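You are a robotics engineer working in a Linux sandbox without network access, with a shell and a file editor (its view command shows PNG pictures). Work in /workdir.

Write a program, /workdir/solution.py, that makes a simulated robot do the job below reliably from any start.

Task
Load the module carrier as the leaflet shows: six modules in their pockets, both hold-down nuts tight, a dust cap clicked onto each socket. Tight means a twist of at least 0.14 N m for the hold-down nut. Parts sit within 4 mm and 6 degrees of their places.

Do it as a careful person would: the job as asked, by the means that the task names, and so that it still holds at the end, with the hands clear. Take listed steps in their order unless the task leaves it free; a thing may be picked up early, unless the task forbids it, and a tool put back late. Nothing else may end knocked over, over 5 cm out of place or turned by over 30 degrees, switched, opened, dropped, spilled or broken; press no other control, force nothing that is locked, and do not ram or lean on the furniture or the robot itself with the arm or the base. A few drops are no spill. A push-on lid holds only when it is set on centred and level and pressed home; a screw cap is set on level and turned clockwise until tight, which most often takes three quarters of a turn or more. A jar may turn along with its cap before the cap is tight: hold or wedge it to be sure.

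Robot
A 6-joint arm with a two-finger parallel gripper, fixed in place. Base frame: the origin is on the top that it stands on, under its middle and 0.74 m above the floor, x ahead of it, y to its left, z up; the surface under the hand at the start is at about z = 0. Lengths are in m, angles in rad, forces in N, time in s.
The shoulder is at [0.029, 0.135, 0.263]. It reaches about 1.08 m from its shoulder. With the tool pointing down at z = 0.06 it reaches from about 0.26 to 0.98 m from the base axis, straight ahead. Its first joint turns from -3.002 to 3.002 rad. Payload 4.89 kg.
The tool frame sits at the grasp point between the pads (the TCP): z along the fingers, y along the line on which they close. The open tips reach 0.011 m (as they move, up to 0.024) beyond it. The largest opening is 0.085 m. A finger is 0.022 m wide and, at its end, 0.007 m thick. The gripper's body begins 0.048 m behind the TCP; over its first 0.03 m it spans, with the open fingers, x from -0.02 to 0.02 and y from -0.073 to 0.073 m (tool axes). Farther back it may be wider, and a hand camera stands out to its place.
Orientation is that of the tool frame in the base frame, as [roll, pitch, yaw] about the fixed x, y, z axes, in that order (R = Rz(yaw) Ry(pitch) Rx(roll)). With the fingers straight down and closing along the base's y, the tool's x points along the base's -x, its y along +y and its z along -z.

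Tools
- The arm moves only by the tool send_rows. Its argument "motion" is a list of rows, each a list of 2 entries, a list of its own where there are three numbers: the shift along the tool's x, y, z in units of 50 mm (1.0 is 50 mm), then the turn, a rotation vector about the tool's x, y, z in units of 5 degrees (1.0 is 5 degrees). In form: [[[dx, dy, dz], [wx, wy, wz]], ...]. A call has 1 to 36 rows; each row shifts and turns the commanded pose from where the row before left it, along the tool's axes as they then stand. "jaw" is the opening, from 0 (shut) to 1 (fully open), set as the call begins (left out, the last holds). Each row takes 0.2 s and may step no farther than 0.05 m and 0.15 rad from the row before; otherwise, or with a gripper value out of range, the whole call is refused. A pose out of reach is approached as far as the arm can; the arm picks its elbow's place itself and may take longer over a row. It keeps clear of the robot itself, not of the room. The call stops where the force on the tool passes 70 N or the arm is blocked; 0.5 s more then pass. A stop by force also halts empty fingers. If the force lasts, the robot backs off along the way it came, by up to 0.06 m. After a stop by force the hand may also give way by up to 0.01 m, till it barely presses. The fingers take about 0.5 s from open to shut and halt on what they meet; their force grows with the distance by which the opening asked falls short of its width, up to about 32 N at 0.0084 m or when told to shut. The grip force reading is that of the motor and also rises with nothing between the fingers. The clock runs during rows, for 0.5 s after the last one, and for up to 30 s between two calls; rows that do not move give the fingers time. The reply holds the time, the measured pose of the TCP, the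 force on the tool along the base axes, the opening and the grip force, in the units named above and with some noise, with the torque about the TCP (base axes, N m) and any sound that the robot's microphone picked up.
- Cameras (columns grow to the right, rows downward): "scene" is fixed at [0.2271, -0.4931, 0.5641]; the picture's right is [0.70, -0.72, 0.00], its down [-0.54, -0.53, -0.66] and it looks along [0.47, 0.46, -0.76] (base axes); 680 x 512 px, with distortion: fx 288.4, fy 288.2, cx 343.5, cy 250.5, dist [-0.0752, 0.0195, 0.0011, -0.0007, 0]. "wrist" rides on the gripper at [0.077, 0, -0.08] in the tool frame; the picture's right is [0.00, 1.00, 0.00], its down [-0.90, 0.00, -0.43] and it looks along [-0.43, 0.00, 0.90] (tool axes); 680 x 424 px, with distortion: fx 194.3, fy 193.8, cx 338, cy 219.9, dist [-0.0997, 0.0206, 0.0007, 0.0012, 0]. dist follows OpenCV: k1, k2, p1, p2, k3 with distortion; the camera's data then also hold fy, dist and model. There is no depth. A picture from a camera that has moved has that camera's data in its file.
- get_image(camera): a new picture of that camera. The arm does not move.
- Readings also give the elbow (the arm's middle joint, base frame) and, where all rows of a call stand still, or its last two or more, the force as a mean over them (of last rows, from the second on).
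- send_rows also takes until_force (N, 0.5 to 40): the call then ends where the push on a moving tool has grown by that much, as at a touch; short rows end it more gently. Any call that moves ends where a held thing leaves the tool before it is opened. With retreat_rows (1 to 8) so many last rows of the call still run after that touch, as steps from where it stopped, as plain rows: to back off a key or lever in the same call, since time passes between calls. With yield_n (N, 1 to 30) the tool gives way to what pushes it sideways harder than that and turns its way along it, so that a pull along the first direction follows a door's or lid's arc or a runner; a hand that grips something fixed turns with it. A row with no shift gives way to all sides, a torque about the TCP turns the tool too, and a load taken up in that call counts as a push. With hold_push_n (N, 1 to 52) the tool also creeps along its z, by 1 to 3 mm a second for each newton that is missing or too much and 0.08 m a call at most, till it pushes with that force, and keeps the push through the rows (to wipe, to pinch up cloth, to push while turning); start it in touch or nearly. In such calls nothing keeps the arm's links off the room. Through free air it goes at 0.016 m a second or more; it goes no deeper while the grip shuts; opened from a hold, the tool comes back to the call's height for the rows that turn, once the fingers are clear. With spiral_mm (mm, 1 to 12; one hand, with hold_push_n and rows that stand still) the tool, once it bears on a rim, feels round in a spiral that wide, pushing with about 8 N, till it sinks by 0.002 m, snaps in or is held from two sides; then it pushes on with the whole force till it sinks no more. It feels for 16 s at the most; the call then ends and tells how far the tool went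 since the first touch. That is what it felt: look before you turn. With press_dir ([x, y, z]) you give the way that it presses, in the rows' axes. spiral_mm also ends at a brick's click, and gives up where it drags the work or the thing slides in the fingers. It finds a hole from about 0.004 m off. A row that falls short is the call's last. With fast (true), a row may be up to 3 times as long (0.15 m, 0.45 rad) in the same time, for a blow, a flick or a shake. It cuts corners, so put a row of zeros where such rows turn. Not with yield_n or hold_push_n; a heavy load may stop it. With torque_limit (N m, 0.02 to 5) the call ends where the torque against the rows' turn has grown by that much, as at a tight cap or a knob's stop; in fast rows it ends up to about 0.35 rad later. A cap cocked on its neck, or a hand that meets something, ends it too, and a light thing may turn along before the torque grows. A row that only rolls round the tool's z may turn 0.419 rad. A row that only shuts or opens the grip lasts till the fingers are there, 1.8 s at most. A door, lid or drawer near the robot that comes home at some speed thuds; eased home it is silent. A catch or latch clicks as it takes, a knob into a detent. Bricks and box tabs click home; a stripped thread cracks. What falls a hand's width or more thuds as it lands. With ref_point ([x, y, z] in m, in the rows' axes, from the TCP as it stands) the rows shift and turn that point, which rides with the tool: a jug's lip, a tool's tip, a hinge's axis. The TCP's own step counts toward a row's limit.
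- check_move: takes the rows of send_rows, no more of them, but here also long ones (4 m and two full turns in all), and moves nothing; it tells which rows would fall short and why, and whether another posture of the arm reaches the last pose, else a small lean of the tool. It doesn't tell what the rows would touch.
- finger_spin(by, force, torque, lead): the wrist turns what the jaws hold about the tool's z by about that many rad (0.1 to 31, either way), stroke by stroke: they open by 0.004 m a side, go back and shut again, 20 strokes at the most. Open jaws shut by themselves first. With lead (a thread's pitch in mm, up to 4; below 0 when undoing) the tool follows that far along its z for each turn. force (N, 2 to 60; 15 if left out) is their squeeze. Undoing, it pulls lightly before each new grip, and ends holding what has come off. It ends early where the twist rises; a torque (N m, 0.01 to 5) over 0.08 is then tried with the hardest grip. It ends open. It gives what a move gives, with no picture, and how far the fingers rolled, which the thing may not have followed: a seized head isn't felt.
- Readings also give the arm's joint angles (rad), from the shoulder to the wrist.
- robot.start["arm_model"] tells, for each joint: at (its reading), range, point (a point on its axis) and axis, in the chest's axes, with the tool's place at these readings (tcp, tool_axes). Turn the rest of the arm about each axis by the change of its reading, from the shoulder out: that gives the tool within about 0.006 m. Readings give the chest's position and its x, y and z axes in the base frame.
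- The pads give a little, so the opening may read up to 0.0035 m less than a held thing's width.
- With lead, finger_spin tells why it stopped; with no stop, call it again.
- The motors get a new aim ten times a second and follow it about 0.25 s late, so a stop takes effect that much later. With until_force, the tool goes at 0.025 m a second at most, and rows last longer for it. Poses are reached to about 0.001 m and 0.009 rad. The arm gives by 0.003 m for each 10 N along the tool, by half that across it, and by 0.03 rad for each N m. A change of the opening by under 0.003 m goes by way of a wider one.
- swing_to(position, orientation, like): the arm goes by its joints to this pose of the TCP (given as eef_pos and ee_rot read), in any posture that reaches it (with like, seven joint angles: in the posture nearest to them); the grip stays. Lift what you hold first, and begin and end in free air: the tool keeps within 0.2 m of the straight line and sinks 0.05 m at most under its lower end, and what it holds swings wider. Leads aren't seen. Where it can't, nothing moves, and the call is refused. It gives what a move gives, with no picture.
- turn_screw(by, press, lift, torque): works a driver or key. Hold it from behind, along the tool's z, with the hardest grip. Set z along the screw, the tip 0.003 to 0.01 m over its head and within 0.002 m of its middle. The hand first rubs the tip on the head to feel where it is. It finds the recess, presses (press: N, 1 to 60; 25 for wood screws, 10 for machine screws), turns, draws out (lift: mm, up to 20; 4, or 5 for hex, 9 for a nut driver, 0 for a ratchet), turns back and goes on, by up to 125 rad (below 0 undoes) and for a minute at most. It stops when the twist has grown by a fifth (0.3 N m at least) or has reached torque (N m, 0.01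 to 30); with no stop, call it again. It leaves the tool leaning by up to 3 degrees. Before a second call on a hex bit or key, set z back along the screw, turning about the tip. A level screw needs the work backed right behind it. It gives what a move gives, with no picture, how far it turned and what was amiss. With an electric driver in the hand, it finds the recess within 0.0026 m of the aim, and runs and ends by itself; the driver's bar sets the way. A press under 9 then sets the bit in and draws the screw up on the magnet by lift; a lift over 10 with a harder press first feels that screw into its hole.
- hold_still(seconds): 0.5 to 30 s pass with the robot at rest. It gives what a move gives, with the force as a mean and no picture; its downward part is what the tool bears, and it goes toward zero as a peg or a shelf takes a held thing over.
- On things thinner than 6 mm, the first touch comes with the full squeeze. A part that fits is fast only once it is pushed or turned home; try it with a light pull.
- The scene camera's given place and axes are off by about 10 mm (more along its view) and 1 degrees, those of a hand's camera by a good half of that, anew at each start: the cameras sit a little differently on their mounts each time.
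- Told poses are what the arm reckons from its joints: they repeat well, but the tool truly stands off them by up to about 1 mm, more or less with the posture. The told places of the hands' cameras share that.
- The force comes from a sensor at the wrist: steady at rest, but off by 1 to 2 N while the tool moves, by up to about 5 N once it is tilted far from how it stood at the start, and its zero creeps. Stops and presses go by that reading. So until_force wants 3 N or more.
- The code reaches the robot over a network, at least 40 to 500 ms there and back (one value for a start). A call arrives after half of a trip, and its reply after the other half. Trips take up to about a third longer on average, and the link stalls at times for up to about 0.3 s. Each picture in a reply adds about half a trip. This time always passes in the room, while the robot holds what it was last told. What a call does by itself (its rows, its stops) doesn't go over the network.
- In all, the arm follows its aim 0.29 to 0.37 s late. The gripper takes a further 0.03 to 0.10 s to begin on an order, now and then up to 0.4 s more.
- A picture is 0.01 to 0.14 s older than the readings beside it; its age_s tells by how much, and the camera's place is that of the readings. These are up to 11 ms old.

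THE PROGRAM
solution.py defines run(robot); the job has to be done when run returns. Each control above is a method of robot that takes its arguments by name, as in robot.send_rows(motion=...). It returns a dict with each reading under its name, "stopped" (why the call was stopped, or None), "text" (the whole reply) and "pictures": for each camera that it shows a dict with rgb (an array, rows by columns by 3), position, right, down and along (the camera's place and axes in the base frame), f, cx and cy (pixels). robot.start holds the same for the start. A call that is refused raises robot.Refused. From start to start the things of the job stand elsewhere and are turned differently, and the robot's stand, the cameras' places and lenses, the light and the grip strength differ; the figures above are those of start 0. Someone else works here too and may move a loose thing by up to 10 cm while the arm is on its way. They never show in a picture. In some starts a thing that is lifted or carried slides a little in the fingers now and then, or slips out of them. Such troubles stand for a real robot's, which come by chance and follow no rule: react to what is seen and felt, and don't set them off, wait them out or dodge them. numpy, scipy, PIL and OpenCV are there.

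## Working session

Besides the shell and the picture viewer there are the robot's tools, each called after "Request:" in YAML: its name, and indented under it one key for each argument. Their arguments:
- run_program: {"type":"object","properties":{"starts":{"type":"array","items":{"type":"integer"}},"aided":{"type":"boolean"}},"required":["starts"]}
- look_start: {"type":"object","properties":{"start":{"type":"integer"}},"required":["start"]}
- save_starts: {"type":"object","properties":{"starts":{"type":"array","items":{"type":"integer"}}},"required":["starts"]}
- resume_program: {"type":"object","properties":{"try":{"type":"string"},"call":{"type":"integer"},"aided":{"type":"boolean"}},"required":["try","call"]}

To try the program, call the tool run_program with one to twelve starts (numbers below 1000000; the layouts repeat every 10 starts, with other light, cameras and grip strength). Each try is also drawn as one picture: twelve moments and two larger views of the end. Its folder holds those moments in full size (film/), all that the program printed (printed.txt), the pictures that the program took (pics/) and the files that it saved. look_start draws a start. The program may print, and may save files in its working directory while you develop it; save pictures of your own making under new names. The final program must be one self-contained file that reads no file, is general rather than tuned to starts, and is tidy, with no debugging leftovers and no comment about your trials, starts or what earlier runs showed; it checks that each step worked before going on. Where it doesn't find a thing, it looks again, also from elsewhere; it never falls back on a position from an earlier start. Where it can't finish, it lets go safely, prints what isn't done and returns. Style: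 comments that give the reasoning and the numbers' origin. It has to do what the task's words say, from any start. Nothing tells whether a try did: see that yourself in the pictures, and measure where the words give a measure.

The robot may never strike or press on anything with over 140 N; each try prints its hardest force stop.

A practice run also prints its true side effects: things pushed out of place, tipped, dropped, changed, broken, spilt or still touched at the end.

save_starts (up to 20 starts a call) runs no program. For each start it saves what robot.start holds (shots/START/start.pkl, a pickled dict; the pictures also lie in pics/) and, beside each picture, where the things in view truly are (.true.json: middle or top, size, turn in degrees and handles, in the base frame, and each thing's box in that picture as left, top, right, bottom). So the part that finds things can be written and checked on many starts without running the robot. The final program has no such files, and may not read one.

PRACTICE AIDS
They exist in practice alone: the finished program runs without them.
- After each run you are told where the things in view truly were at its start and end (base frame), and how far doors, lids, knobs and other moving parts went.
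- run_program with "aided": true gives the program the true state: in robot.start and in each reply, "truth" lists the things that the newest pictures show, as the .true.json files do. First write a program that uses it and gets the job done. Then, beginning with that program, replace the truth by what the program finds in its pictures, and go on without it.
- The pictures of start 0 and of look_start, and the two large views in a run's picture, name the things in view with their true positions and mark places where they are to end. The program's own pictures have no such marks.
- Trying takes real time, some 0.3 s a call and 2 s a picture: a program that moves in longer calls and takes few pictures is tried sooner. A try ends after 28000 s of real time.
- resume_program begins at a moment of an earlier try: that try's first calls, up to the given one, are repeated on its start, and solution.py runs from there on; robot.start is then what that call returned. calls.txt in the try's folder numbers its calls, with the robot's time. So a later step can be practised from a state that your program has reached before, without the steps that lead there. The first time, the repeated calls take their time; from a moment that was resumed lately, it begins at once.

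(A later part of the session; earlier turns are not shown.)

```bash
cd /workdir && cat src/p1_geometry.py src/p2_models.py src/p3_vision.py
```

```text
"""Load the module carrier: six modules, two hold-down nuts, six dust caps.

The hand camera is first calibrated on the carrier. Each part is then found
in a survey, measured close up by fitting its edges, gripped, measured again
in the fingers next to its place, put in by touch, and checked. Parts that
lie too near or too far for an upright hand are first brought within reach.

Lengths are in m and angles in rad; a pose is a 4 x 4 matrix. Sizes of parts
are written in mm and were measured by multi-view fits in hand pictures.
"""
import collections
import contextlib
import functools
import heapq
import itertools

import cv2
import numpy as np
from scipy.optimize import least_squares
from scipy.spatial.transform import Rotation

MM = 1e-3
DEG = np.pi / 180
EX, EY, EZ = np.eye(3)


class Trouble(Exception):
    """A step did not work; the caller looks again and retries or gives up."""


# ---------------------------------------------------------------- geometry

def frame(rot=np.eye(3), pos=(0, 0, 0)):
    pose = np.eye(4)
    pose[:3, :3], pose[:3, 3] = rot, pos
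    return pose


def shift(x, y, z):
    return frame(pos=(x, y, z))


def turn(rotvec):
    return frame(Rotation.from_rotvec(rotvec).as_matrix())


def flat(x, y, yaw, z=0.0):
    return shift(x, y, z) @ turn(EZ * yaw)


def inv(pose):
    return frame(pose[:3, :3].T, -pose[:3, :3].T @ pose[:3, 3])


def apply(pose, points):
    return np.asarray(points) @ pose[:3, :3].T + pose[:3, 3]


def nudge(six):
    """The pose of a shift (first three) and a rotation vector (last three)."""
    return shift(*six[:3]) @ turn(six[3:])


def offset(a, b):
    """Shift and rotation vector that lead from pose a to b, in a's axes."""
    step = inv(a) @ b
    return np.r_[step[:3, 3], Rotation.from_matrix(step[:3, :3]).as_rotvec()]


def unit(v):
    return v / np.maximum(np.linalg.norm(v, axis=-1, keepdims=True), 1e-12)


def wrap(angle):
    return (angle + np.pi) % (2 * np.pi) - np.pi


def yaw_of(pose):
    return np.arctan2(pose[1, 0], pose[0, 0])


def tilt_of(pose):
    return np.arccos(np.clip(pose[2, 2], -1, 1))


def level(pose, z=0.0):
    return flat(pose[0, 3], pose[1, 3], yaw_of(pose), z)


def apart(a, b):
    """Distance of two poses as seen from above."""
    return np.linalg.norm(a[:2, 3] - b[:2, 3])


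def cheapest(options):
    """Options (cost, ...) without their costs, the cheapest first."""
    return [option[1:] for option in sorted(options, key=lambda option: option[0])]


class Solid:
    """A box from corner lo to hi (mm), or the upright cylinder inside it."""

    def __init__(self, lo, hi, round_=False, pose=np.eye(4)):
        self.lo, self.hi = np.minimum(lo, hi), np.maximum(lo, hi)
        self.round, self.pose = round_, pose
        self.middle, self.half = (self.lo + self.hi) * MM / 2, (self.hi - self.lo) * MM / 2

    def at(self, pose, grow=0):
        return Solid(self.lo - grow, self.hi + grow, self.round, pose @ self.pose)

    def local(self, points):
        return (points - self.pose[:3, 3]) @ self.pose[:3, :3] - self.middle

    def distance(self, points):
        """Distance of points from the surface, below zero inside."""
        p = self.local(points)
        d = np.abs(p) - self.half
        if self.round:
            rim = np.hypot(p[..., 0], p[..., 1]) - self.half[0]
            d = np.stack([rim, d[..., 2]], -1)
        return np.linalg.norm(np.maximum(d, 0), axis=-1) + np.minimum(d.max(-1), 0)

    def crossed(self, eye, points, grow=0.0, upto=1.0):
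        """Which sight lines pass through it within upto times their length."""
        start = self.local(eye)
        way = self.local(points) - start
        way = np.where(np.abs(way) < 1e-9, 1e-9, way)
        half = self.half + grow
        a, b = (-half - start) / way, (half - start) / way
        enter, leave = np.minimum(a, b).max(-1), np.maximum(a, b).min(-1)
        if self.round:
            square = (way[..., :2] ** 2).sum(-1)
            nearest = -(way[..., :2] * start[..., :2]).sum(-1) / square
            miss = (start[..., :2] ** 2).sum(-1) - half[0] ** 2
            chord = np.sqrt(np.maximum(nearest ** 2 - miss / square, 0))
            enter = np.maximum(enter, nearest - chord)
            leave = np.minimum(leave, nearest + chord)
        return (enter < leave) & (enter < upto) & (leave > 0)


def cylinder(radius, z0, z1, x=0, y=0):
    return Solid((x - radius, y - radius, z0), (x + radius, y + radius, z1), True)


def placed(solids, pose, grow=0):
    return [solid.at(pose, grow) for solid in solids]


def hidden(solids, eye, points, grow=0.0, upto=1.0):
    out = np.zeros(np.broadcast(eye, points).shape[:-1], bool)
    for solid in solids:
        out |= solid.crossed(eye, points, grow, upto)
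    return out


# ------------------------------------------------------------------ models

# Mixes of red, green and blue in which the different edges stand out.
GREY = np.array([1, 1, 1]) / 3
RED = np.array([1.0, 0, 0])
REDNESS = np.array([1, -0.5, -0.5])
YELLOWNESS = np.array([0.5, 0.5, -1])
GREENNESS = np.array([-1.0, 1, 0])


def rectangle(x, y, width, height):
    w, h = width / 2, height / 2
    return [(x - w, y - h), (x + w, y - h), (x + w, y + h), (x - w, y + h)]


def along_outline(corners, z, pitch):
    """Points along an anticlockwise outline and their outward normals."""
    points, normals = [], []
    for a, b in zip(np.array(corners, float), np.roll(corners, -1, 0)):
        length = np.linalg.norm(b - a)
        trim = min(0.1 * length + 1, 5)  # blur rounds the corners
        count = max(2, round(length / pitch))
        for s in np.linspace(trim, length - trim, count):
            points.append([*(a + (b - a) * s / length), z])
            normals.append([b[1] - a[1], a[0] - b[0], 0])
    return np.array(points) * MM, unit(np.array(normals))


def along_circle(x, y, radius, z, count):
    angle = np.arange(count) * 2 * np.pi / count
    normals = np.c_[np.cos(angle), np.sin(angle), 0 * angle]
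    return (normals * radius + (x, y, z)) * MM, normals


def mark(ring, mix, wall=0):
    """An edge on a level face, with more of mix inside the ring than outside.

    With wall = 1 it counts only where the wall under it faces the camera,
    with -1 only where that wall is turned away.
    """
    points, out = ring
    n = len(points)
    return dict(point=points, face=np.tile(EZ, (n, 1)), side=out,
                mix=np.tile(mix, (n, 1)), wall=np.full(n, wall), mark=np.ones(n, bool))


def rim(ring, face=EZ, wall=0):
    """An edge of the body, between the given face and the ring's wall."""
    edges = mark(ring, GREY, wall)
    return dict(edges, face=np.tile(face, (len(ring[0]), 1)), mark=~edges["mark"])


def box_rims(lo, hi, pitch):
    """The edges of a box, counted only where they are its outline."""
    corners = [(lo[0], lo[1]), (hi[0], lo[1]), (hi[0], hi[1]), (lo[0], hi[1])]
    rims = [rim(along_outline(corners, hi[2], pitch), EZ, -1),
            rim(along_outline(corners, lo[2], pitch), -EZ, -1)]
    heights = np.linspace(lo[2], hi[2], 6)[1:-1]
    for (x, y), (face, side) in zip(corners, [(-EX, -EY), (EX, -EY), (EX, EY), (-EX, EY)]):
        points = np.array([(x, y, z) for z in heights]) * MM
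        rims.append(rim((points, np.tile(side, (4, 1))), face, -1))
    return rims


class Model:
    """A thing's solids and edge samples. colour sets it off from the table;
    a fit counts in full only if enough of the samples are in view."""

    def __init__(self, name, solids, edges, colour, enough=30):
        self.name, self.solids, self.colour, self.enough = name, solids, colour, enough
        for key in edges[0]:
            setattr(self, key, np.concatenate([group[key] for group in edges]))
        self.hull = self.point[~self.mark]
        self.radius = np.hypot(self.hull[:, 0], self.hull[:, 1]).max()

    def lowest(self, pose):
        return apply(pose, self.hull)[:, 2].min()


def pattern(step, half_width, half_height, patches, hue=2, pose=np.eye(4)):
    """Rough looks for searching: grid points (m), their colours, and the mixes
    that are compared: shade and two hues, weighted by hue.

    Each patch is (x, y, width, height, z, rgb); later ones cover earlier ones.
    """
    points, colours = [], []
    for x in np.arange(-half_width, half_width + 1, step):
        for y in np.arange(-half_height, half_height + 1, step):
            over = [p for p in patches if abs(x - p[0]) <= p[2] / 2 and abs(y - p[1]) <= p[3] / 2]
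            if over:
                points.append((x, y, over[-1][4]))
                colours.append(np.ones(3) * over[-1][5])
    mixes = np.array([GREY, hue * GREENNESS, hue * YELLOWNESS], np.float32).T
    return apply(pose, np.array(points) * MM), np.array(colours), mixes


# The carrier is the same after a half turn. Its pockets leave a module 2.3 mm
# of play all round; the sockets point outward, as the leaflet shows.
CARRIER_TOP, POCKET_FLOOR, STUD_TOP = 22 * MM, 6 * MM, 39 * MM
POCKETS = [turn(EZ * half) @ shift(x * MM, 64 * MM, POCKET_FLOOR)
           for half in (0, np.pi) for x in (-103, 0, 103)]
STUDS = [shift(x * MM, 0, CARRIER_TOP) for x in (-51.5, 51.5)]
POCKET_OUTLINE = [(-45.3, -58.3), (45.3, -58.3), (45.3, 20.3),
                  (13.2, 20.3), (13.2, 58.3), (-45.3, 58.3)]
CARRIER = Model(
    "carrier",
    [Solid((-162, -136, 0), (162, 136, 22)),
     cylinder(3, 22, 39, -51.5), cylinder(3, 22, 39, 51.5)],
    [rim(along_outline(rectangle(0, 0, 324, 272), 22, 9)),
     rim(along_outline(rectangle(0, 0, 324, 272), 0, 12), -EZ)]
    + [mark(along_outline(apply(pocket, np.c_[POCKET_OUTLINE, np.zeros(6)] * MM)[:, :2] / MM,
                          22, 16), -GREY, -1) for pocket in POCKETS],
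    -GREY)


def carrier_looks(modules=0):
    """Dark on the pale table, with paler patches where modules lie."""
    return pattern(25, 175, 150, [(0, 0, 360, 310, 10, 1.0), (0, 0, 324, 272, 22, 0.35)]
                   + [(*apply(pocket, (0, -0.02, 0))[:2] / MM, 85, 73, 22, 0.7)
                      for pocket in POCKETS[:modules]])


# A module: an L-shaped board with a coil, a green dot, two chips, a label and
# the tall socket with its pale rim. The components reach up to 16 mm.
SOCKET = shift(-16 * MM, 43.4 * MM, 30 * MM)  # the middle of the socket's top
BOARD_OUTLINE = [(-42.7, -55.7), (42.7, -55.7), (42.7, 17.5),
                 (10.3, 17.5), (10.3, 55.7), (-42.7, 55.7)]
# On the table its green sets it off; in a pocket it is brighter than the gap round it.
MODULE, SEATED = (Model(
    "module",
    [Solid((-42.7, -55.7, 0), (42.7, 17.5, 11)), Solid((-42.7, 17, 0), (10.3, 55.7, 11)),
     Solid((-39, 35.4, 11), (7, 51.4, 30))],
    [rim(along_outline(BOARD_OUTLINE, 11, 8)), rim(along_outline(BOARD_OUTLINE, 0, 16), -EZ),
     mark(along_circle(-25.8, -26.4, 7.3, 15.6, 18), RED),
     mark(along_circle(25.9, 1.6, 4.7, 16.3, 14), GREENNESS),
     mark(along_outline(rectangle(-12, 11.5, 22.2, 16.2), 14.5, 4), -GREY, -1),
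     mark(along_outline(rectangle(-16, 43.4, 41.6, 11.7), 30.2, 3), -GREY),
     mark(along_outline(rectangle(-16, 43.4, 46.3, 16.3), 30.2, 3), GREY, 1)],
    colour, enough=70) for colour in (YELLOWNESS, GREY))
BOARD_GREEN = (0.81, 0.85, 0.73)
MODULE_LOOKS = pattern(4, 48, 60, [
    (30, 42, 40, 40, 13, 0.93), (0, -19, 86, 74, 13, BOARD_GREEN),
    (-16, 30, 54, 26, 13, BOARD_GREEN), (-26, -26, 18, 18, 13, (0.45, 0.38, 0.3)),
    (-26, -26, 11, 11, 13, (0.62, 0.4, 0.25)), (26, 2, 10, 10, 13, (0.72, 0.95, 0.79)),
    (-12, 11.5, 22, 16, 13, 0.42), (0.5, -22, 8, 8, 13, 0.42), (28, -36, 16, 20, 13, 0.92),
    (-16, 43, 46, 16, 24, 0.32)], hue=5.5)  # glints change its shades, but hardly its hues

# A cap: a box with a rib on top. Clicked home, it overlaps the socket by 8 mm.
CAP_BODY, CAP_RIB = ((-25.6, -10.5, 0.6), (25.6, 10.5, 10.7)), ((-13.8, -2.3, 10.7), (13.8, 2.3, 20.4))
CAP_SEAT = SOCKET @ shift(0, 0, -8 * MM)
CAP = Model("cap", [Solid(*CAP_BODY), Solid(*CAP_RIB)],
            box_rims(*CAP_BODY, 1.6) + box_rims(*CAP_RIB, 1.6), REDNESS)

# A nut: a wide flange and a knurled hub with an M6 hole (1 mm pitch).
NUT_START = 6.5 * MM  # it drops onto its stud to this far above where it is tight
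NUT = Model(
    "nut", [cylinder(23.8, 0.4, 4.2), cylinder(13.5, 4.2, 22.3)],
    [rim(along_circle(0, 0, 23.8, 4.2, 48), wall=-1), rim(along_circle(0, 0, 23.8, 0.4, 48), -EZ),
     rim(along_circle(0, 0, 13.5, 22.3, 32)), mark(along_circle(0, 0, 3.2, 22.3, 12), -RED)],
    YELLOWNESS)

# Turns about its x axis in which a small part can come to rest: on a face, or on two edges.
RESTS = {CAP: (0, 90, 130, 180), NUT: (0, 120, 180)}

# The leaflet: an A3 sheet that leans back by 27 degrees on a prop; its frame
# is in the middle of its lower edge. The patches are its title and drawings.
SHEET = turn(EX * 63 * DEG)
LEAFLET_SOLIDS = [Solid((-210, 0, -6), (210, 60, 0), pose=SHEET),
                  Solid((-210, 60, -6), (210, 297, 0), pose=SHEET),
                  Solid((-210, 55, 0), (210, 195, 110)), Solid((-210, 110, 0), (210, 170, 210))]
LEAFLET_LOOKS = pattern(14, 203, 140, [
    (x, y - 148, w, h, 0, shade) for x, y, w, h, shade in [
        (0, 148, 420, 297, 1.0), (-69, 283, 242, 18, 0.6), (-148, 191, 76, 50, 0.25),
        (-48, 190, 76, 50, 0.55), (52, 188, 76, 50, 0.5), (151, 186, 76, 50, 0.6),
        (-152, 53, 76, 50, 0.6), (-27, 72, 112, 74, 0.3), (125, 63, 122, 104, 0.3)]],
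    pose=SHEET @ shift(0, 148 * MM, 0))
WALL = Solid((-2000, 210, 0), (2000, 700, 1500))  # the room ends behind the leaflet's prop

# The robot's own stand: plate, the column under it, the arm's foot on it, and
# the pole at its corner.
POLE = cylinder(28, 100, 1200, -85, -175)
STAND = [Solid((-120, -220, 70), (150, 132, 100)), cylinder(100, 0, 70, 15, 0),
         cylinder(74, 100, 200, 60, 0), cylinder(45, 100, 120, -85, -175), POLE]

# The hand camera's nominal pose in the tool frame, as the task tells it.
MOUNT = frame(np.array([(0, 1, 0), (-0.9026, 0, -0.4305), (-0.4305, 0, 0.9026)]).T,
              (0.0769, 0, -0.0801))


def tip_reach(opening):
    """How far the tips stand beyond the TCP: they swing on 57 mm links,
    from 11 mm when fully open to 24 mm when shut."""
    return np.sqrt(0.057 ** 2 - (opening / 2 - 0.0062) ** 2) - 0.0327


def hand_solids(opening):
    """Pads, finger backs, links and palm in the tool frame: what hides things."""
    w, tip = opening / 2 / MM, tip_reach(opening) / MM
    solids = [Solid((-30, -75, -140), (22, 75, -48))]
    for s in (1, -1):
        solids += [Solid((-11, s * w, tip - 38), (11, s * (w + 7.5), tip - 1)),
                   Solid((-8, s * (w + 7), tip - 38), (8, s * (w + 15), tip - 7)),
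                   Solid((-20, s * (w + 2), -50), (17, s * (w + 35), tip - 39))]
    return solids


# ------------------------------------------------------------------ vision

class View:
    """One picture with its camera; mount_error corrects the told pose."""

    def __init__(self, picture, opening=None, mount_error=np.zeros(6)):
        axes = np.array([picture[k] for k in ("right", "down", "along")]).T
        self.told = frame(Rotation.from_matrix(axes).as_matrix(), picture["position"])
        self.focal = np.array([picture["f"], picture.get("fy", picture["f"])])
        self.centre = np.array([picture["cx"], picture["cy"]])
        self.dist = np.array(picture.get("dist", np.zeros(5)))
        self.tool = self.told @ inv(MOUNT)
        self.screens = STAND + ([] if opening is None else placed(hand_solids(opening), self.tool))
        self.correct(mount_error)
        # Most of any picture is grey table, wall or floor. Scaling that to a
        # neutral 150 takes out the camera's brightness and colour cast.
        rgb = picture["rgb"].astype(np.float32)
        sample = rgb[::4, ::4].reshape(-1, 3)
        shade = sample.mean(1)
        white = np.median(sample[shade > 0.6 * np.percentile(shade, 90)], 0)
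        self.rgb = cv2.GaussianBlur(rgb * (150 / white), (0, 0), 0.6)

    def correct(self, mount_error):
        self.pose = self.told @ nudge(mount_error)
        self.eye = self.pose[:3, 3]

    def project(self, points):
        """Pixels of points; far off the picture for those beside or behind it."""
        p = (points - self.eye) @ self.pose[:3, :3]
        depth = np.maximum(p[..., 2], 1e-6)
        x, y = np.clip(p[..., 0] / depth, -4, 4), np.clip(p[..., 1] / depth, -4, 4)
        k1, k2, p1, p2, k3 = self.dist
        r2 = x * x + y * y
        gain = 1 + r2 * (k1 + r2 * (k2 + r2 * k3))
        bent = np.stack([x * gain + 2 * p1 * x * y + p2 * (r2 + 2 * x * x),
                         y * gain + 2 * p2 * x * y + p1 * (r2 + 2 * y * y)], -1)
        return np.where((p[..., 2:] > 0.01) & (r2 < 8)[..., None],
                        bent * self.focal + self.centre, -1e3)

    def shows(self, points, screens=(), grow=1 * MM):
        pixels = self.project(points)
        inside = ((pixels > 4) & (pixels < np.array(self.rgb.shape[1::-1]) - 5)).all(-1)
        return inside & ~hidden(self.screens + list(screens), self.eye, points, grow)

    def colours(self, pixels):
        pixels = pixels.astype(np.float32)
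        return cv2.remap(self.rgb, pixels[..., 0], pixels[..., 1], cv2.INTER_LINEAR)

    def from_above(self, corner, shape, step, z, screens=()):
        """The level plane at height z as a map (x by y), and where it is seen."""
        cells = np.stack(np.indices(shape), -1) * step + corner
        points = np.dstack([cells, np.full(shape, z)])
        return self.colours(self.project(points)), self.shows(points, screens, 3 * MM)


def find_edges(view, model, pose, reach, screens=()):
    """Look for the model's edges within reach pixels of where pose puts them.

    Gives the samples that should show, the pixel found for each, the edge's
    normal in the picture, and a weight that is zero where none was found.
    """
    eye = apply(inv(pose), view.eye)
    sight = unit(eye - model.point)
    front, wall = (sight * model.face).sum(1), (sight * model.side).sum(1)
    beyond = model.point + (model.face + model.side) * 0.4 * MM
    outline = ~model.mark & (front * wall < 0) & ~hidden(model.solids, eye, beyond, upto=9)
    crease = ~model.mark & (front > 0.2) & (wall > 0.2) & (model.wall == 0)
    marked = model.mark & (front > 0.15) & np.select(
        [model.wall > 0, model.wall < 0], [wall > 0.15, wall < -0.05], True)
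    inward = np.where(outline[:, None], -model.face - model.side, -model.side)
    mix = np.where(outline[:, None], model.colour, model.mix)
    points = apply(pose, model.point)
    use = np.flatnonzero((outline | crease | marked) & view.shows(points, screens)
                         & ~hidden(model.solids, eye, model.point, -0.4 * MM))
    if not len(use):
        return use, np.zeros((0, 2)), np.zeros((0, 2)), np.zeros(0)

    pixels = view.project(points[use])

    def in_picture(direction):
        return view.project(points[use] + direction[use] @ pose[:3, :3].T * 1e-4) - pixels

    tangent = unit(in_picture(np.cross(model.face, model.side)))
    normal = tangent[:, ::-1] * (1, -1)
    normal *= np.sign((normal * in_picture(inward)).sum(1))[:, None]
    steps = np.arange(-reach - 1, reach + 1.01, 0.25)
    line = pixels[:, None] + normal[:, None] * steps[:, None]
    strip = sum(view.colours(line + tangent[:, None] * k) for k in (-1.2, 0, 1.2)) / 3
    profile = np.einsum("nkc,nc->nk", strip, mix[use])
    slope, steps = profile[:, 4:] - profile[:, :-4], steps[2:-2]
    # Which face of a crease is the brighter depends on the hand's shadow.
    slope = np.where(crease[use, None], np.abs(slope), slope)
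    best = np.argmax(slope * np.exp(-0.5 * (steps / (1.2 * reach)) ** 2), 1)
    best = np.clip(best, 2, len(steps) - 3)
    before, peak, after = (slope[np.arange(len(use)), best + k] for k in (-2, 0, 2))
    fine = 0.25 * (before - after) / np.minimum(before - 2 * peak + after, -1e-6)
    found = pixels + normal * (steps[best] + np.clip(fine, -0.5, 0.5))[:, None]
    # Grain gives slopes of about one grey level a pixel.
    clear = (peak > 2) & (peak > 0.97 * np.maximum(before, after))
    return use, found, normal, clear * np.minimum(peak / 8, 1)


# How far a pose may be from its guess: shifts and turns, in level axes that head as the thing does.
LYING = np.array([20 * MM, 20 * MM, 0.05 * MM, 0.001, 0.001, 0.3])
RESTING = np.array([20 * MM, 20 * MM, 1 * MM, 0.003, 0.003, 0.3])  # large things show the arm's own error
SLID = np.array([0.05 * MM, 0.05 * MM, 8 * MM, 0.002, 0.002, 0.002])
THREADED = np.array([0.15 * MM, 0.15 * MM, 8 * MM, 0.002, 0.002, 0.002])
FALLEN = np.array([20 * MM, 20 * MM, 0.3 * MM, 0.01, 0.01, 0.3])
PROPPED = np.array([20 * MM, 20 * MM, 5 * MM, 0.01, 0.01, 0.3])
FREE = np.array([8 * MM, 8 * MM, 8 * MM, 0.2, 0.2, 0.2])


def fit(view, model, guess, spread=LYING, screens=(), doubt=5 * MM):
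    """Refine a pose on the edges. Also gives the share of them that agree."""
    pose = guess
    axes = np.kron(np.eye(2), (inv(level(guess)) @ guess)[:3, :3])
    prior = axes.T @ np.diag(spread ** -2) @ axes
    widest = max(3, doubt * view.focal[0] / np.linalg.norm(view.eye - guess[:3, 3]))
    for reach in (widest, widest, 0.4 * widest + 1.8, 3, 2, 2):
        use, found, normal, weight = find_edges(view, model, pose, reach, screens)
        if (weight > 0).sum() < 12:
            return guess, 0.0
        local = model.point[use]
        for _ in range(4):
            points = apply(pose, local)
            pixels = view.project(points)
            miss = ((found - pixels) * normal).sum(1)
            slope = np.stack([((view.project(points + axis * 1e-5) - pixels) * normal).sum(1)
                              for axis in pose[:3, :3].T], 1) / 1e-5
            jacobian = np.c_[slope, np.cross(local, slope)]
            trust = weight / (1 + (miss / (reach / 4)) ** 2) / 0.7 ** 2
            matrix = jacobian.T @ (jacobian * trust[:, None]) + prior
            pull = jacobian.T @ (miss * trust) - prior @ offset(guess, pose)
            pose = pose @ nudge(np.linalg.solve(matrix, pull))
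    return pose, float(((np.abs(miss) < 0.8) & (weight > 0)).sum() / max(len(use), model.enough))


def best_fit(view, model, guesses, spread=LYING, screens=(), doubt=5 * MM):
    """A fit holds only within some 5 mm close up, so it is begun from several
    guesses, the likeliest first, until one agrees well."""
    best = guesses[0], 0.0
    for guess in guesses:
        pose, score = fit(view, model, guess, spread, screens, doubt)
        if score > best[1] + 0.02:
            best = pose, score
        if best[1] > 0.75:
            break
    return best


def calibrate(views, carrier, screens):
    """The hand camera's mount error and the carrier's pose, from views of the
    carrier with the hand turned and shifted."""
    def unpack(x):
        for view in views:
            view.correct(x[:6])
        return carrier @ flat(*x[6:])

    # The task gives the mount's error as about 6 mm and half a degree.
    spread = np.array([6 * MM] * 3 + [0.01] * 3 + [0.03, 0.03, 0.2])
    x = np.zeros(9)
    for reach in (14, 12, 10, 7, 5, 3, 2, 2):
        pose = unpack(x)
        edges = [find_edges(view, CARRIER, pose, reach, screens) for view in views]

        def misses(x):
            points = apply(unpack(x), CARRIER.point)
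            miss = np.concatenate([((found - view.project(points[use])) * normal).sum(1) * weight
                                   for view, (use, found, normal, weight) in zip(views, edges)])
            # Stray edges count less and less (Cauchy); the spread always counts in full.
            return np.r_[np.sign(miss) * np.sqrt(np.log1p((5 * miss / reach) ** 2)), 2 * x / spread]

        x = least_squares(misses, x, x_scale=spread, max_nfev=10).x
    return x[:6], unpack(x)


def correlate(view, looks, spots, yaws, step, screens=(), blur=0.6):
    """How well the looks match at each spot (x, y) and yaw: their normalised
    correlation, lessened where only a part of the thing would show."""
    points, colours, mixes = looks
    margin = np.hypot(points[:, 0], points[:, 1]).max() + 2 * step
    corner = spots.min(0) - margin
    shape = tuple(np.ceil((spots.max(0) + margin - corner) / step).astype(int))
    heights, layer = np.unique(points[:, 2].round(4), return_inverse=True)
    maps = []
    for z in heights:
        rgb, seen = view.from_above(corner, shape, step, z, screens)
        smooth = cv2.GaussianBlur(np.minimum(rgb, 190) @ mixes, (0, 0), blur)
        maps.append(np.dstack([smooth, (smooth ** 2).sum(-1), np.ones(shape)]) * seen[..., None])
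    maps = np.array(maps, np.float32).reshape(-1, 5)
    wanted = colours @ mixes
    sums = np.c_[wanted, (wanted ** 2).sum(1), np.ones(len(points))].astype(np.float32).T
    base = np.round((spots - corner) / step).astype(int) @ (shape[1], 1)
    scores = np.zeros((len(spots), len(yaws)))
    for k, yaw in enumerate(yaws):
        cells = np.round(apply(flat(0, 0, yaw), points)[:, :2] / step).astype(int)
        index = cells @ (shape[1], 1) + layer * shape[0] * shape[1]
        s = sums @ maps.take(base[:, None] + index, 0)  # sums of products, looks by map
        count = np.maximum(s[:, 4, 4], 1)
        mean_map, mean_looks = s[:, 4, :3] / count[:, None], s[:, :3, 4] / count[:, None]
        both = np.trace(s[:, :3, :3], axis1=1, axis2=2) / count - (mean_map * mean_looks).sum(1)
        # The small floors keep plain areas from matching by their grain.
        var_map = s[:, 4, 3] / count - (mean_map ** 2).sum(1) + 100
        var_looks = s[:, 3, 4] / count - (mean_looks ** 2).sum(1) + 0.005
        scores[:, k] = both / np.sqrt(var_map * var_looks) * np.sqrt(count / len(points))
    return scores


def grid(centre, half, step):
    n = round(half / step)
    return np.array(list(itertools.product(range(-n, n + 1), repeat=2))) * step + centre


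def best_match(views, looks, spots, yaws, step, screens=()):
    """The pose at which the looks match best over all views, and its score."""
    scores = sum(np.maximum(correlate(view, looks, spots, yaws, step, screens), 0) ** 3
                 for view in views)
    i, k = np.unravel_index(scores.argmax(), scores.shape)
    return flat(*spots[i], yaws[k]), scores[i, k] ** (1 / 3)


def find_near(views, looks, guess, screens=()):
    yaws = yaw_of(guess) + np.arange(-6, 7) * 1.5 * DEG
    return best_match(views, looks, grid(guess[:2, 3], 0.04, 0.005), yaws, 0.005, screens)


def find_large(views, looks, centre, radius, yaws=np.arange(48) * 7.5 * DEG, screens=()):
    """Search a disc of the table for the carrier or the leaflet."""
    spots = grid(centre, radius, 0.02)
    spots = spots[(np.linalg.norm(spots - centre, axis=1) < radius)
                  & (np.linalg.norm(spots, axis=1) > 0.25)]
    pose, _ = best_match(views, looks, spots, yaws, 0.02, screens)
    return find_near(views, looks, pose, screens)


def find_modules(view, centre, half, rise, screens):
    """Rough poses of what may be modules, face up within half of centre, at the height rise."""
    step = 4 * MM
    n = round(half / step)
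    corner = np.array(centre) - n * step
    rgb, seen = view.from_above(corner, (2 * n + 1, 2 * n + 1), step, rise + 12 * MM, screens)
    # Only spots with fine detail all round them are worth a closer test.
    shade = rgb @ GREY.astype(np.float32)
    detail = np.abs(shade - cv2.GaussianBlur(shade, (0, 0), 2.5)) > 0.04 * shade + 1
    busy = cv2.blur((detail & seen).astype(np.float32), (15, 15)) > 0.3
    spots = np.argwhere(busy[::2, ::2]) * 2 * step + corner
    if not len(spots):
        return []
    looks = MODULE_LOOKS[0] + rise * EZ, *MODULE_LOOKS[1:]
    yaws = np.arange(36) * 10 * DEG
    scores = correlate(view, looks, spots, yaws, step, screens, 1.0)
    found = []
    while scores.max() > 0.35 and len(found) < 20:
        i, k = np.unravel_index(scores.argmax(), scores.shape)
        found.append(best_match([view], looks, grid(spots[i], 8 * MM, 2 * MM),
                                yaws[k] + np.arange(-4, 5) * 2.5 * DEG, 2 * MM, screens))
        # Under a glint a wrong turn can match best, so nearly as good ones stay in the race.
        beaten = (np.abs(wrap(yaws - yaws[k])) < 25 * DEG) | (scores < 0.85 * scores[i, k])
        scores[beaten & (np.linalg.norm(spots - spots[i], axis=1) < 0.05)[:, None]] = 0
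    return [level(pose, rise) for pose, score in found if score > 0.35]


def coloured(rgb, model):
    """Where a picture has the strong red of a cap or the yellow of a nut."""
    r, g, b = np.moveaxis(rgb, -1, 0)
    if model is CAP:
        return (r - g > 0.27 * r + 6) & (g - b < 0.15 * r + 2)
    return (g - b > 0.28 * r + 6) & (g > 0.7 * r) & (g < 1.05 * r)


def find_coloured(view, model, centre, half, rise, screens):
    """Rough poses of caps or nuts, by colour and size."""
    step = 2 * MM
    n = round(half / step)
    corner = np.array(centre) - n * step
    rgb, seen = view.from_above(corner, (2 * n + 1, 2 * n + 1), step, rise + 9 * MM, screens)
    _, labels = cv2.connectedComponents((coloured(rgb, model) & seen).astype(np.uint8))
    footprint = 4 * model.solids[0].half[0] * model.solids[0].half[1]
    found = []
    for label in np.flatnonzero(np.bincount(labels.ravel()) * step ** 2 > 0.4 * footprint)[1:]:
        cells = np.argwhere(labels == label) * step + corner
        sizes, axes = np.linalg.eigh(np.cov(cells.T))
        if sizes[1] < 0.035 ** 2:
            found.append(flat(*cells.mean(0), np.arctan2(axes[1, 1], axes[0, 1]), rise))
    return found


def candidates(view, model, centre, half, rise, screens):
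    if model is MODULE:
        return find_modules(view, centre, half, rise, screens)
    return find_coloured(view, model, centre, half, rise, screens)
```

```bash
cd /workdir && cat src/p4_arm.py src/p5_grips.py
```

```text
# --------------------------------------------------------------------- arm

# Link lengths, from the arm_model that the robot tells.
SHOULDER = np.array([0.06, 0, 0.263])
UPPER_ARM, FOREARM, WRIST_SIDE, WRIST_LINK, HAND_LENGTH = 0.425, 0.392, 0.134, 0.1, 0.242
FULL_OPENING = 0.085
APPROACH = shift(0, 0, -0.07)  # from so far back a part fills the middle of the picture
STILL = [[0, 0, 0], [0, 0, 0]]


def stance(pose):
    """A tool pose as (first joint, radius, height, wrist pitch, swing, roll).

    Straight lines in these terms sweep round the base and never take the
    last joint through its dead zone.
    """
    x, _, z, tcp = pose[:3].T
    wrist = tcp - HAND_LENGTH * z - SHOULDER
    first = np.arctan2(wrist[1], wrist[0]) - np.arcsin(min(WRIST_SIDE / np.hypot(*wrist[:2]), 1))
    out = np.array([np.cos(first), np.sin(first), 0])
    side = np.cross(EZ, out)
    link = unit(np.cross(z, side))
    return np.array([first, (tcp - SHOULDER) @ out, tcp[2], np.arctan2(-link[2], link @ out),
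                     np.arccos(z @ side), np.arctan2(-x @ np.cross(z, link), -x @ link)])


class Postures:
    """The arm at a list of stances: tool poses, joint angles and link balls."""

    def __init__(self, stances):
        first, radius, height, pitch, swing, roll = np.array(stances).T[..., None]
        out = np.cos(first) * EX + np.sin(first) * EY
        side = np.cross(EZ, out)
        link = out * np.cos(pitch) - EZ * np.sin(pitch)
        z = np.cross(side, link) * np.sin(swing) + side * np.cos(swing)
        x = -link * np.cos(roll) - np.cross(z, link) * np.sin(roll)
        tcp = (SHOULDER * (1, 1, 0) + out * radius + EZ * height
               + side * (WRIST_SIDE + HAND_LENGTH * np.cos(swing)))
        self.tools = np.tile(np.eye(4), (len(tcp), 1, 1))
        self.tools[:, :3] = np.stack([x, np.cross(z, x), z, tcp], -1)

        wrist = tcp - HAND_LENGTH * z
        end = wrist - WRIST_LINK * link - WRIST_SIDE * side
        ahead, up = ((end - SHOULDER) * out).sum(1, keepdims=True), end[:, 2:] - SHOULDER[2]
        bend = np.arccos(np.clip((ahead ** 2 + up ** 2 - UPPER_ARM ** 2 - FOREARM ** 2)
                                 / (2 * UPPER_ARM * FOREARM), -1, 1))
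        lean = np.arctan2(ahead, up) - np.arctan2(FOREARM * np.sin(bend),
                                                  UPPER_ARM + FOREARM * np.cos(bend))
        elbow = SHOULDER + UPPER_ARM * (out * np.sin(lean) + EZ * np.cos(lean))
        self.joints = np.hstack([first, lean, bend, lean + bend - pitch, swing, roll])

        def tube(a, b, radius, count):
            return [np.c_[a + (b - a) * s, np.full(len(tcp), radius)]
                    for s in np.linspace(0, 1, count)]

        self.inner = np.stack(tube(SHOULDER + 0 * side, SHOULDER + 0.14 * side, 0.062, 3)
                              + tube(SHOULDER + 0.138 * side, elbow + 0.138 * side, 0.058, 8), 1)
        self.fore = np.stack(tube(elbow, elbow, 0.062, 1) + tube(elbow, end, 0.042, 9), 1)
        self.outer = np.stack(tube(end, end + WRIST_SIDE * side, 0.045, 3)
                              + tube(wrist - 0.015 * z, wrist + 0.1 * z, 0.045, 3), 1)


# Joint limits, drawn in from the told ranges: the upper arm leans back no
# farther than the stand reaches, the elbow stays off full stretch, and it
# folds only so far that the wrist clears the upper arm, as check_move has it.
JOINTS_LOW = np.array([-2.9, -0.3, 0.22, -1.05, 0.35, -3.02])
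JOINTS_HIGH = np.array([2.9, 1.9, 2.785, 4.65, 2.8, 3.02])
# The loaded carrier is the highest of the low things; travel stays above it.
LOW_THINGS = Solid((-2000, -2000, -100), (2000, 2000, 52))
TABLE = Solid((-2000, -2000, -100), (2000, 2000, 0))
TRAVEL_MARGINS = np.array([12, 10, 8, 5, 3]) * MM  # the room asked for, try by try
GUARDED = 30 * MM  # nearer than this to the robot's body, its own guard is asked too


def hand_balls(opening, load=()):
    """Balls (x, y, z, radius) in the tool frame that cover palm, camera,
    fingers and the points of a load."""
    w, tip = opening / 2 / MM, tip_reach(opening) / MM
    balls = [(0, 0, -72, 28), (0, 0, -108, 39), (85, 0, -92, 25), (50, 0, -118, 15),
             (-55, 0, -115, 25)]
    for s in (1, -1):
        balls += [(x, s * (w + 3.7), tip - 3.7 - back, 3.7)
                  for x in (-7.3, 0, 7.3) for back in (0, 8, 16, 24, 32)]
        balls += [(0, s * (w + 8), tip - 14, 7), (0, s * (w + 8), tip - 26, 7),
                  (0, s * (w + 12), tip - 48, 16), (0, s * (44 + w / 4), -64, 18)]
    return np.array([*(np.array(balls) * MM), *((*point, 0) for point in load)])


def gaps(stances, balls, tall, low):
    """Room to spare at each stance, below zero where there is none. Gives three
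    tables: for the joints, for the robot's own body, and for each other solid."""
    arm = Postures(stances)
    centres = balls[:, :3] @ arm.tools[:, :3, :3].transpose(0, 2, 1) + arm.tools[:, None, :3, 3]
    hand = np.dstack([centres, np.tile(balls[:, 3], (len(centres), 1))])
    moving = np.hstack([hand, arm.outer, arm.fore])
    links = np.hstack([arm.inner, arm.fore])

    def gap(solid, these):
        return (solid.distance(these[..., :3]) - these[..., 3]).min(1)

    between = (np.linalg.norm(hand[:, :, None, :3] - links[:, None, :, :3], axis=-1)
               - hand[:, :, None, 3] - links[:, None, :, 3])
    fold = (JOINTS_HIGH[2] - arm.joints[:, 2]) * FOREARM  # between the wrist and the upper arm
    body = [between.min((1, 2)) - 12 * MM, fold, gap(POLE, links)] + [gap(s, moving) for s in STAND]
    # Tall things are known only to a centimetre or so.
    others = [gap(s, moving) - 15 * MM for s in tall] + [gap(s, hand) for s in low]
    joints = np.minimum(arm.joints - JOINTS_LOW, JOINTS_HIGH - arm.joints)
    return joints, np.array(body).T, np.array(others).T


def fits(poses, balls, tall, low):
    joints, body, others = gaps([stance(pose) for pose in poses], balls, tall, low)
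    return joints.min() > 0 and body.min() > 3 * MM and others.min() > 0.4 * MM


def find_way(start, goal, back, clear):
    """Stances from start to goal with clear legs between them, or None.

    The search (A*) sets out from start, or from the stance back behind it. It
    changes one term at a time, to its value at either end or to a handy one;
    needless corners are then left out.
    """
    handy = [[(start[0] + goal[0]) / 2], [start[1] + 0.04, start[1] + 0.09, 0.3, 0.42, 0.56, 0.72],
             [0.1, 0.13, 0.17, 0.24, 0.33], [0], [np.pi / 2], []]
    weights = np.array([0.6, 1, 2, 0.25, 0.25, 0.1])  # about the hand's path for a unit of each
    queue, seen = [(0, 0, [start]), (1, 0.1, [start, back])], set()
    while queue and len(seen) < 300:
        _, cost, way = heapq.heappop(queue)
        here = way[-1]
        if here in seen or (len(way) > 1 and not clear(way[-2], here)):
            continue
        seen.add(here)
        if clear(here, goal):
            way.append(goal)
            for k in range(len(way) - 2, 0, -1):
                if clear(way[k - 1], way[k + 1]):
                    del way[k]
            return way
        for k in range(6):
            for value in [start[k], goal[k]] + handy[k]:
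                there = (*here[:k], value, *here[k + 1:])
                spent = cost + weights[k] * abs(value - here[k]) + 0.02
                left = np.abs(np.subtract(there, goal)) @ weights
                heapq.heappush(queue, (spent + left, spent, way + [there]))
    return None


def strides(a, b):
    """Lengths and angles of the steps from poses a to poses b."""
    cosines = ((a[..., :3, :3] * b[..., :3, :3]).sum((-1, -2)) - 1) / 2
    return np.linalg.norm((b - a)[..., :3, 3], axis=-1), np.arccos(np.clip(cosines, -1, 1))


def stepped(way, step=0.036, angle=0.13):
    """Stances along a way, a row apart. Each corner comes twice, so that the
    lagging arm does not cut it."""
    stances = [way[0]]
    for a, b in zip(way, way[1:]):
        tools = Postures(np.linspace(a, b, 21)).tools
        lengths, angles = strides(tools[:-1], tools[1:])
        count = int(np.ceil(20 * max(lengths.max() / step, angles.max() / angle) - 1e-3))
        stances += [*np.linspace(a, b, count + 1)[1:], b]
    return np.array(stances)


class Arm:
    """Turns poses into rows and keeps the newest readings."""

    def __init__(self, robot):
        self.robot = robot
        self.clicked = False
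        self.read(robot.start)
        self.trail = [self.tool]  # the poses of the last free move, as far as it got

    def read(self, reply):
        self.tool = frame(Rotation.from_euler("xyz", reply["ee_rot"]).as_matrix(), reply["eef_pos"])
        self.opening = float(np.clip(reply["opening"], 0, FULL_OPENING))
        self.clicked |= any(word in str(reply.get("heard")) for word in ("snap", "click"))
        return reply

    def call(self, control, **arguments):
        try:
            return getattr(self.robot, control)(**arguments)
        except self.robot.Refused as refusal:
            raise Trouble(f"{control} was refused: {refusal}") from refusal

    def rows(self, poses):
        steps = [offset(a, b) for a, b in zip([self.tool, *poses], poses)]
        return [[(s[:3] / 0.05).tolist(), (s[3:] / (5 * DEG)).tolist()] for s in steps]

    def send(self, rows, opening=None, **options):
        if opening is not None:
            options["jaw"] = min(opening / FULL_OPENING, 1.0)
        for first in range(0, len(rows), 36):
            reply = self.read(self.call("send_rows", motion=rows[first:first + 36], **options))
            if reply["stopped"]:
                break
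        return reply

    def line(self, goal, step, start=None):
        """Poses on the straight way to goal."""
        start = self.tool if start is None else start
        whole = offset(start, goal)
        count = int(max(np.linalg.norm(whole[:3]) / step, np.linalg.norm(whole[3:]) / 0.08)) + 1
        return [start @ nudge(whole * (k + 1) / count) for k in range(count)]

    def near(self, goal, length, angle):
        miss = offset(self.tool, goal)
        return np.linalg.norm(miss[:3]) < length and np.linalg.norm(miss[3:]) < angle

    def follow(self, poses, opening=None):
        """A free move; the still rows let the arm settle before the next picture."""
        reply = self.send(self.rows(poses) + [STILL] * 2, opening)
        self.trail = poses[:1 + np.argmin([apart(pose, self.tool) for pose in poses])]
        if reply["stopped"] or not self.near(poses[-1], 6 * MM, 0.04):
            raise Trouble(f"a move ended early ({reply['stopped']})")

    def move(self, goal, step=0.025):
        self.follow(self.line(goal, step))

    def rise(self, height, step=0.015):
        self.move(shift(0, 0, height) @ self.tool, step)

    def feel(self, goal, force):
        """Go slowly toward goal until something pushes back; tells if it did."""
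        return bool(self.send(self.rows(self.line(goal, 4 * MM)), until_force=force)["stopped"])

    def jaws(self, opening):
        self.send([STILL], opening)

    def pinch(self, width):
        """Grip with full force, which comes 8.4 mm short of a part's width. Told to shut,
        fingers that find nothing would swing their tips into the table."""
        self.jaws(max(width - 10 * MM, 0))

    def allows(self, stances):
        """Whether the robot's own guard against meeting itself lets a way pass."""
        picks = np.unique(np.linspace(1, len(stances) - 1, 36).round().astype(int))
        poses = Postures(stances[picks]).tools
        return "would fall short" not in self.call("check_move", motion=self.rows(poses))

    def reaches(self, pose, balls):
        """Close to the robot's body its guard has the last word on a pose."""
        goal = stance(pose)
        if gaps([goal], balls, [], [TABLE])[1].min() > GUARDED:
            return True
        start = stance(self.tool)
        middle = [np.array([c[0], 0.55, 0.25, 0, np.pi / 2, c[5]]) for c in (start, goal)]
        return self.allows(stepped([start, *middle, stance(pose @ shift(0, 0, -0.1)), goal]))

    def travel(self, goal, tall, low, load=(), opening=None):
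        """Go to a pose by a short way that is clear."""
        balls = np.vstack([hand_balls(self.opening, load), hand_balls(opening or self.opening)])
        ends = np.array([self.tool, goal])
        low = [s for s in low if s.distance(ends[:, :3, 3]).min() < 0.2] + [TABLE, LOW_THINGS]
        start, finish, back = (tuple(stance(pose)) for pose in (*ends, self.tool @ APPROACH))
        end_joints, *tables = gaps([start, finish], balls, tall, low)
        end_gaps, refused = np.hstack(tables), set()

        def clear(margin, a, b):
            # No gap may be tighter than the margin or than at the ends. Only near the
            # ends, where the things are freshly seen, may the way run low.
            stances = stepped([a, b], 0.018)
            joints, *tables = gaps(stances, balls, tall, low)
            lengths, angles = strides(Postures(stances).tools[:, None], ends)
            need = np.tile(end_gaps.min(0), (len(stances), 1))
            need[:, -1] = (end_gaps[:, -1] + np.maximum(lengths + 0.08 * angles - 0.1, 0)).min(1)
            return ((a, b) not in refused
                    and (np.hstack(tables) > np.minimum(need, margin) - 1 * MM).all()
                    and (joints > np.minimum(end_joints.min(0), 0) - 0.01).all())

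        for margin in TRAVEL_MARGINS:
            way = find_way(start, finish, back, functools.partial(clear, margin))
            if way is None:
                continue
            stances = stepped(way)
            tight = [leg for leg in zip(way, way[1:])
                     if gaps(stepped(leg), balls, [], low)[1].min() < GUARDED]
            if not tight or self.allows(stances):
                return self.follow(Postures(stances[1:]).tools, opening)
            refused.update(tight)
        raise Trouble("no clear way to the next pose")


# ------------------------------------------------------------------- grips

DOWN = turn(EX * np.pi)
FINGER_PLAY = 12 * MM  # the jaws open this much wider than the part
UPRIGHT = 31 * DEG  # a part goes into its place only in a grip that leans less
LEANS = np.array([0, 8, -8, 15, -15, 22, -22, 30, -30, 38, 45, 52, 60]) * DEG


class Grip:
    """A pinch on two opposite faces of a part; tool is the hand in the part's frame.

    The hand may lean about the line on which it closes (above zero: camera
    on top). The fingers' lowest corner stays at the height floor, and moves
    from the side of the face to its middle as the lean nears 45 degrees.
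    """

    def __init__(self, middle, floor, heading, width, lean, cost):
        corner = np.copysign(11 * MM, -lean)
        self.tool = (flat(*middle, heading, floor) @ shift(corner * np.cos(2 * lean), 0, 0) @ DOWN
                     @ turn(EY * lean) @ shift(-corner, 0, -tip_reach(width)))
        self.width, self.lean = width, lean
        self.opening = min(width + FINGER_PLAY, FULL_OPENING)
        self.cost = cost + abs(lean) / (10 * DEG) * (1 if lean > 0 else 1.2)
        self.pinch = np.abs(self.tool[:3, 1]) > 0.99  # the part's axis along which the pads close


def grips(middle, floor, faces):
    return [Grip(middle, floor * MM, heading * DEG, width * MM, lean, cost)
            for heading, width, cost in faces for lean in LEANS]


def all_round(width, cost):
    return [(heading, width, cost) for heading in range(0, 360, 30)]


# A module is held by its socket, with the tips above the components: best by
# the socket's ends, with the camera over the board. A cap is held by its ends
# or sides, and a nut by its hub, above the flange.
GRIPS = {
    MODULE: grips(SOCKET[:2, 3], 17.5, [(-90, 46, 0), (90, 46, 3), (0, 16, 3.5), (180, 16, 4)]),
    CAP: grips((0, 0), 1.5, [(90, 51.6, 0), (-90, 51.6, 0), (0, 21.6, 1.5), (180, 21.6, 1.5)]),
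    NUT: grips((0, 0), 6.5, all_round(27, 0))}
# The hand wanders by up to 4 mm while it spins a nut, so there it keeps 6 mm above the flange.
SPINS = [grip for grip in grips((0, 0), 10.5, all_round(27, 0)) if grip.lean == 0]
# Rougher pinches are enough to drag a part into reach: askew on the socket or
# the cap, across the module's board, or on its coil.
DRAGS = {
    MODULE: (grips((26 * MM, -19 * MM), 1.5, [(0, 73, 0), (180, 73, 0)])
             + grips(SOCKET[:2, 3], 17.5, all_round(49, 1))
             + grips((-26 * MM, -26 * MM), 11.8, all_round(19, 4))),
    CAP: grips((0, 0), 1.5, all_round(56, 3)),
    NUT: grips((0, 0), 1.5, all_round(48, 3))}
# Turns about the upright that leave a part the same.
SAME = {MODULE: [np.eye(4)], CAP: [np.eye(4), turn(EZ * np.pi)],
        NUT: [turn(EZ * k * 30 * DEG) for k in range(12)]}
```

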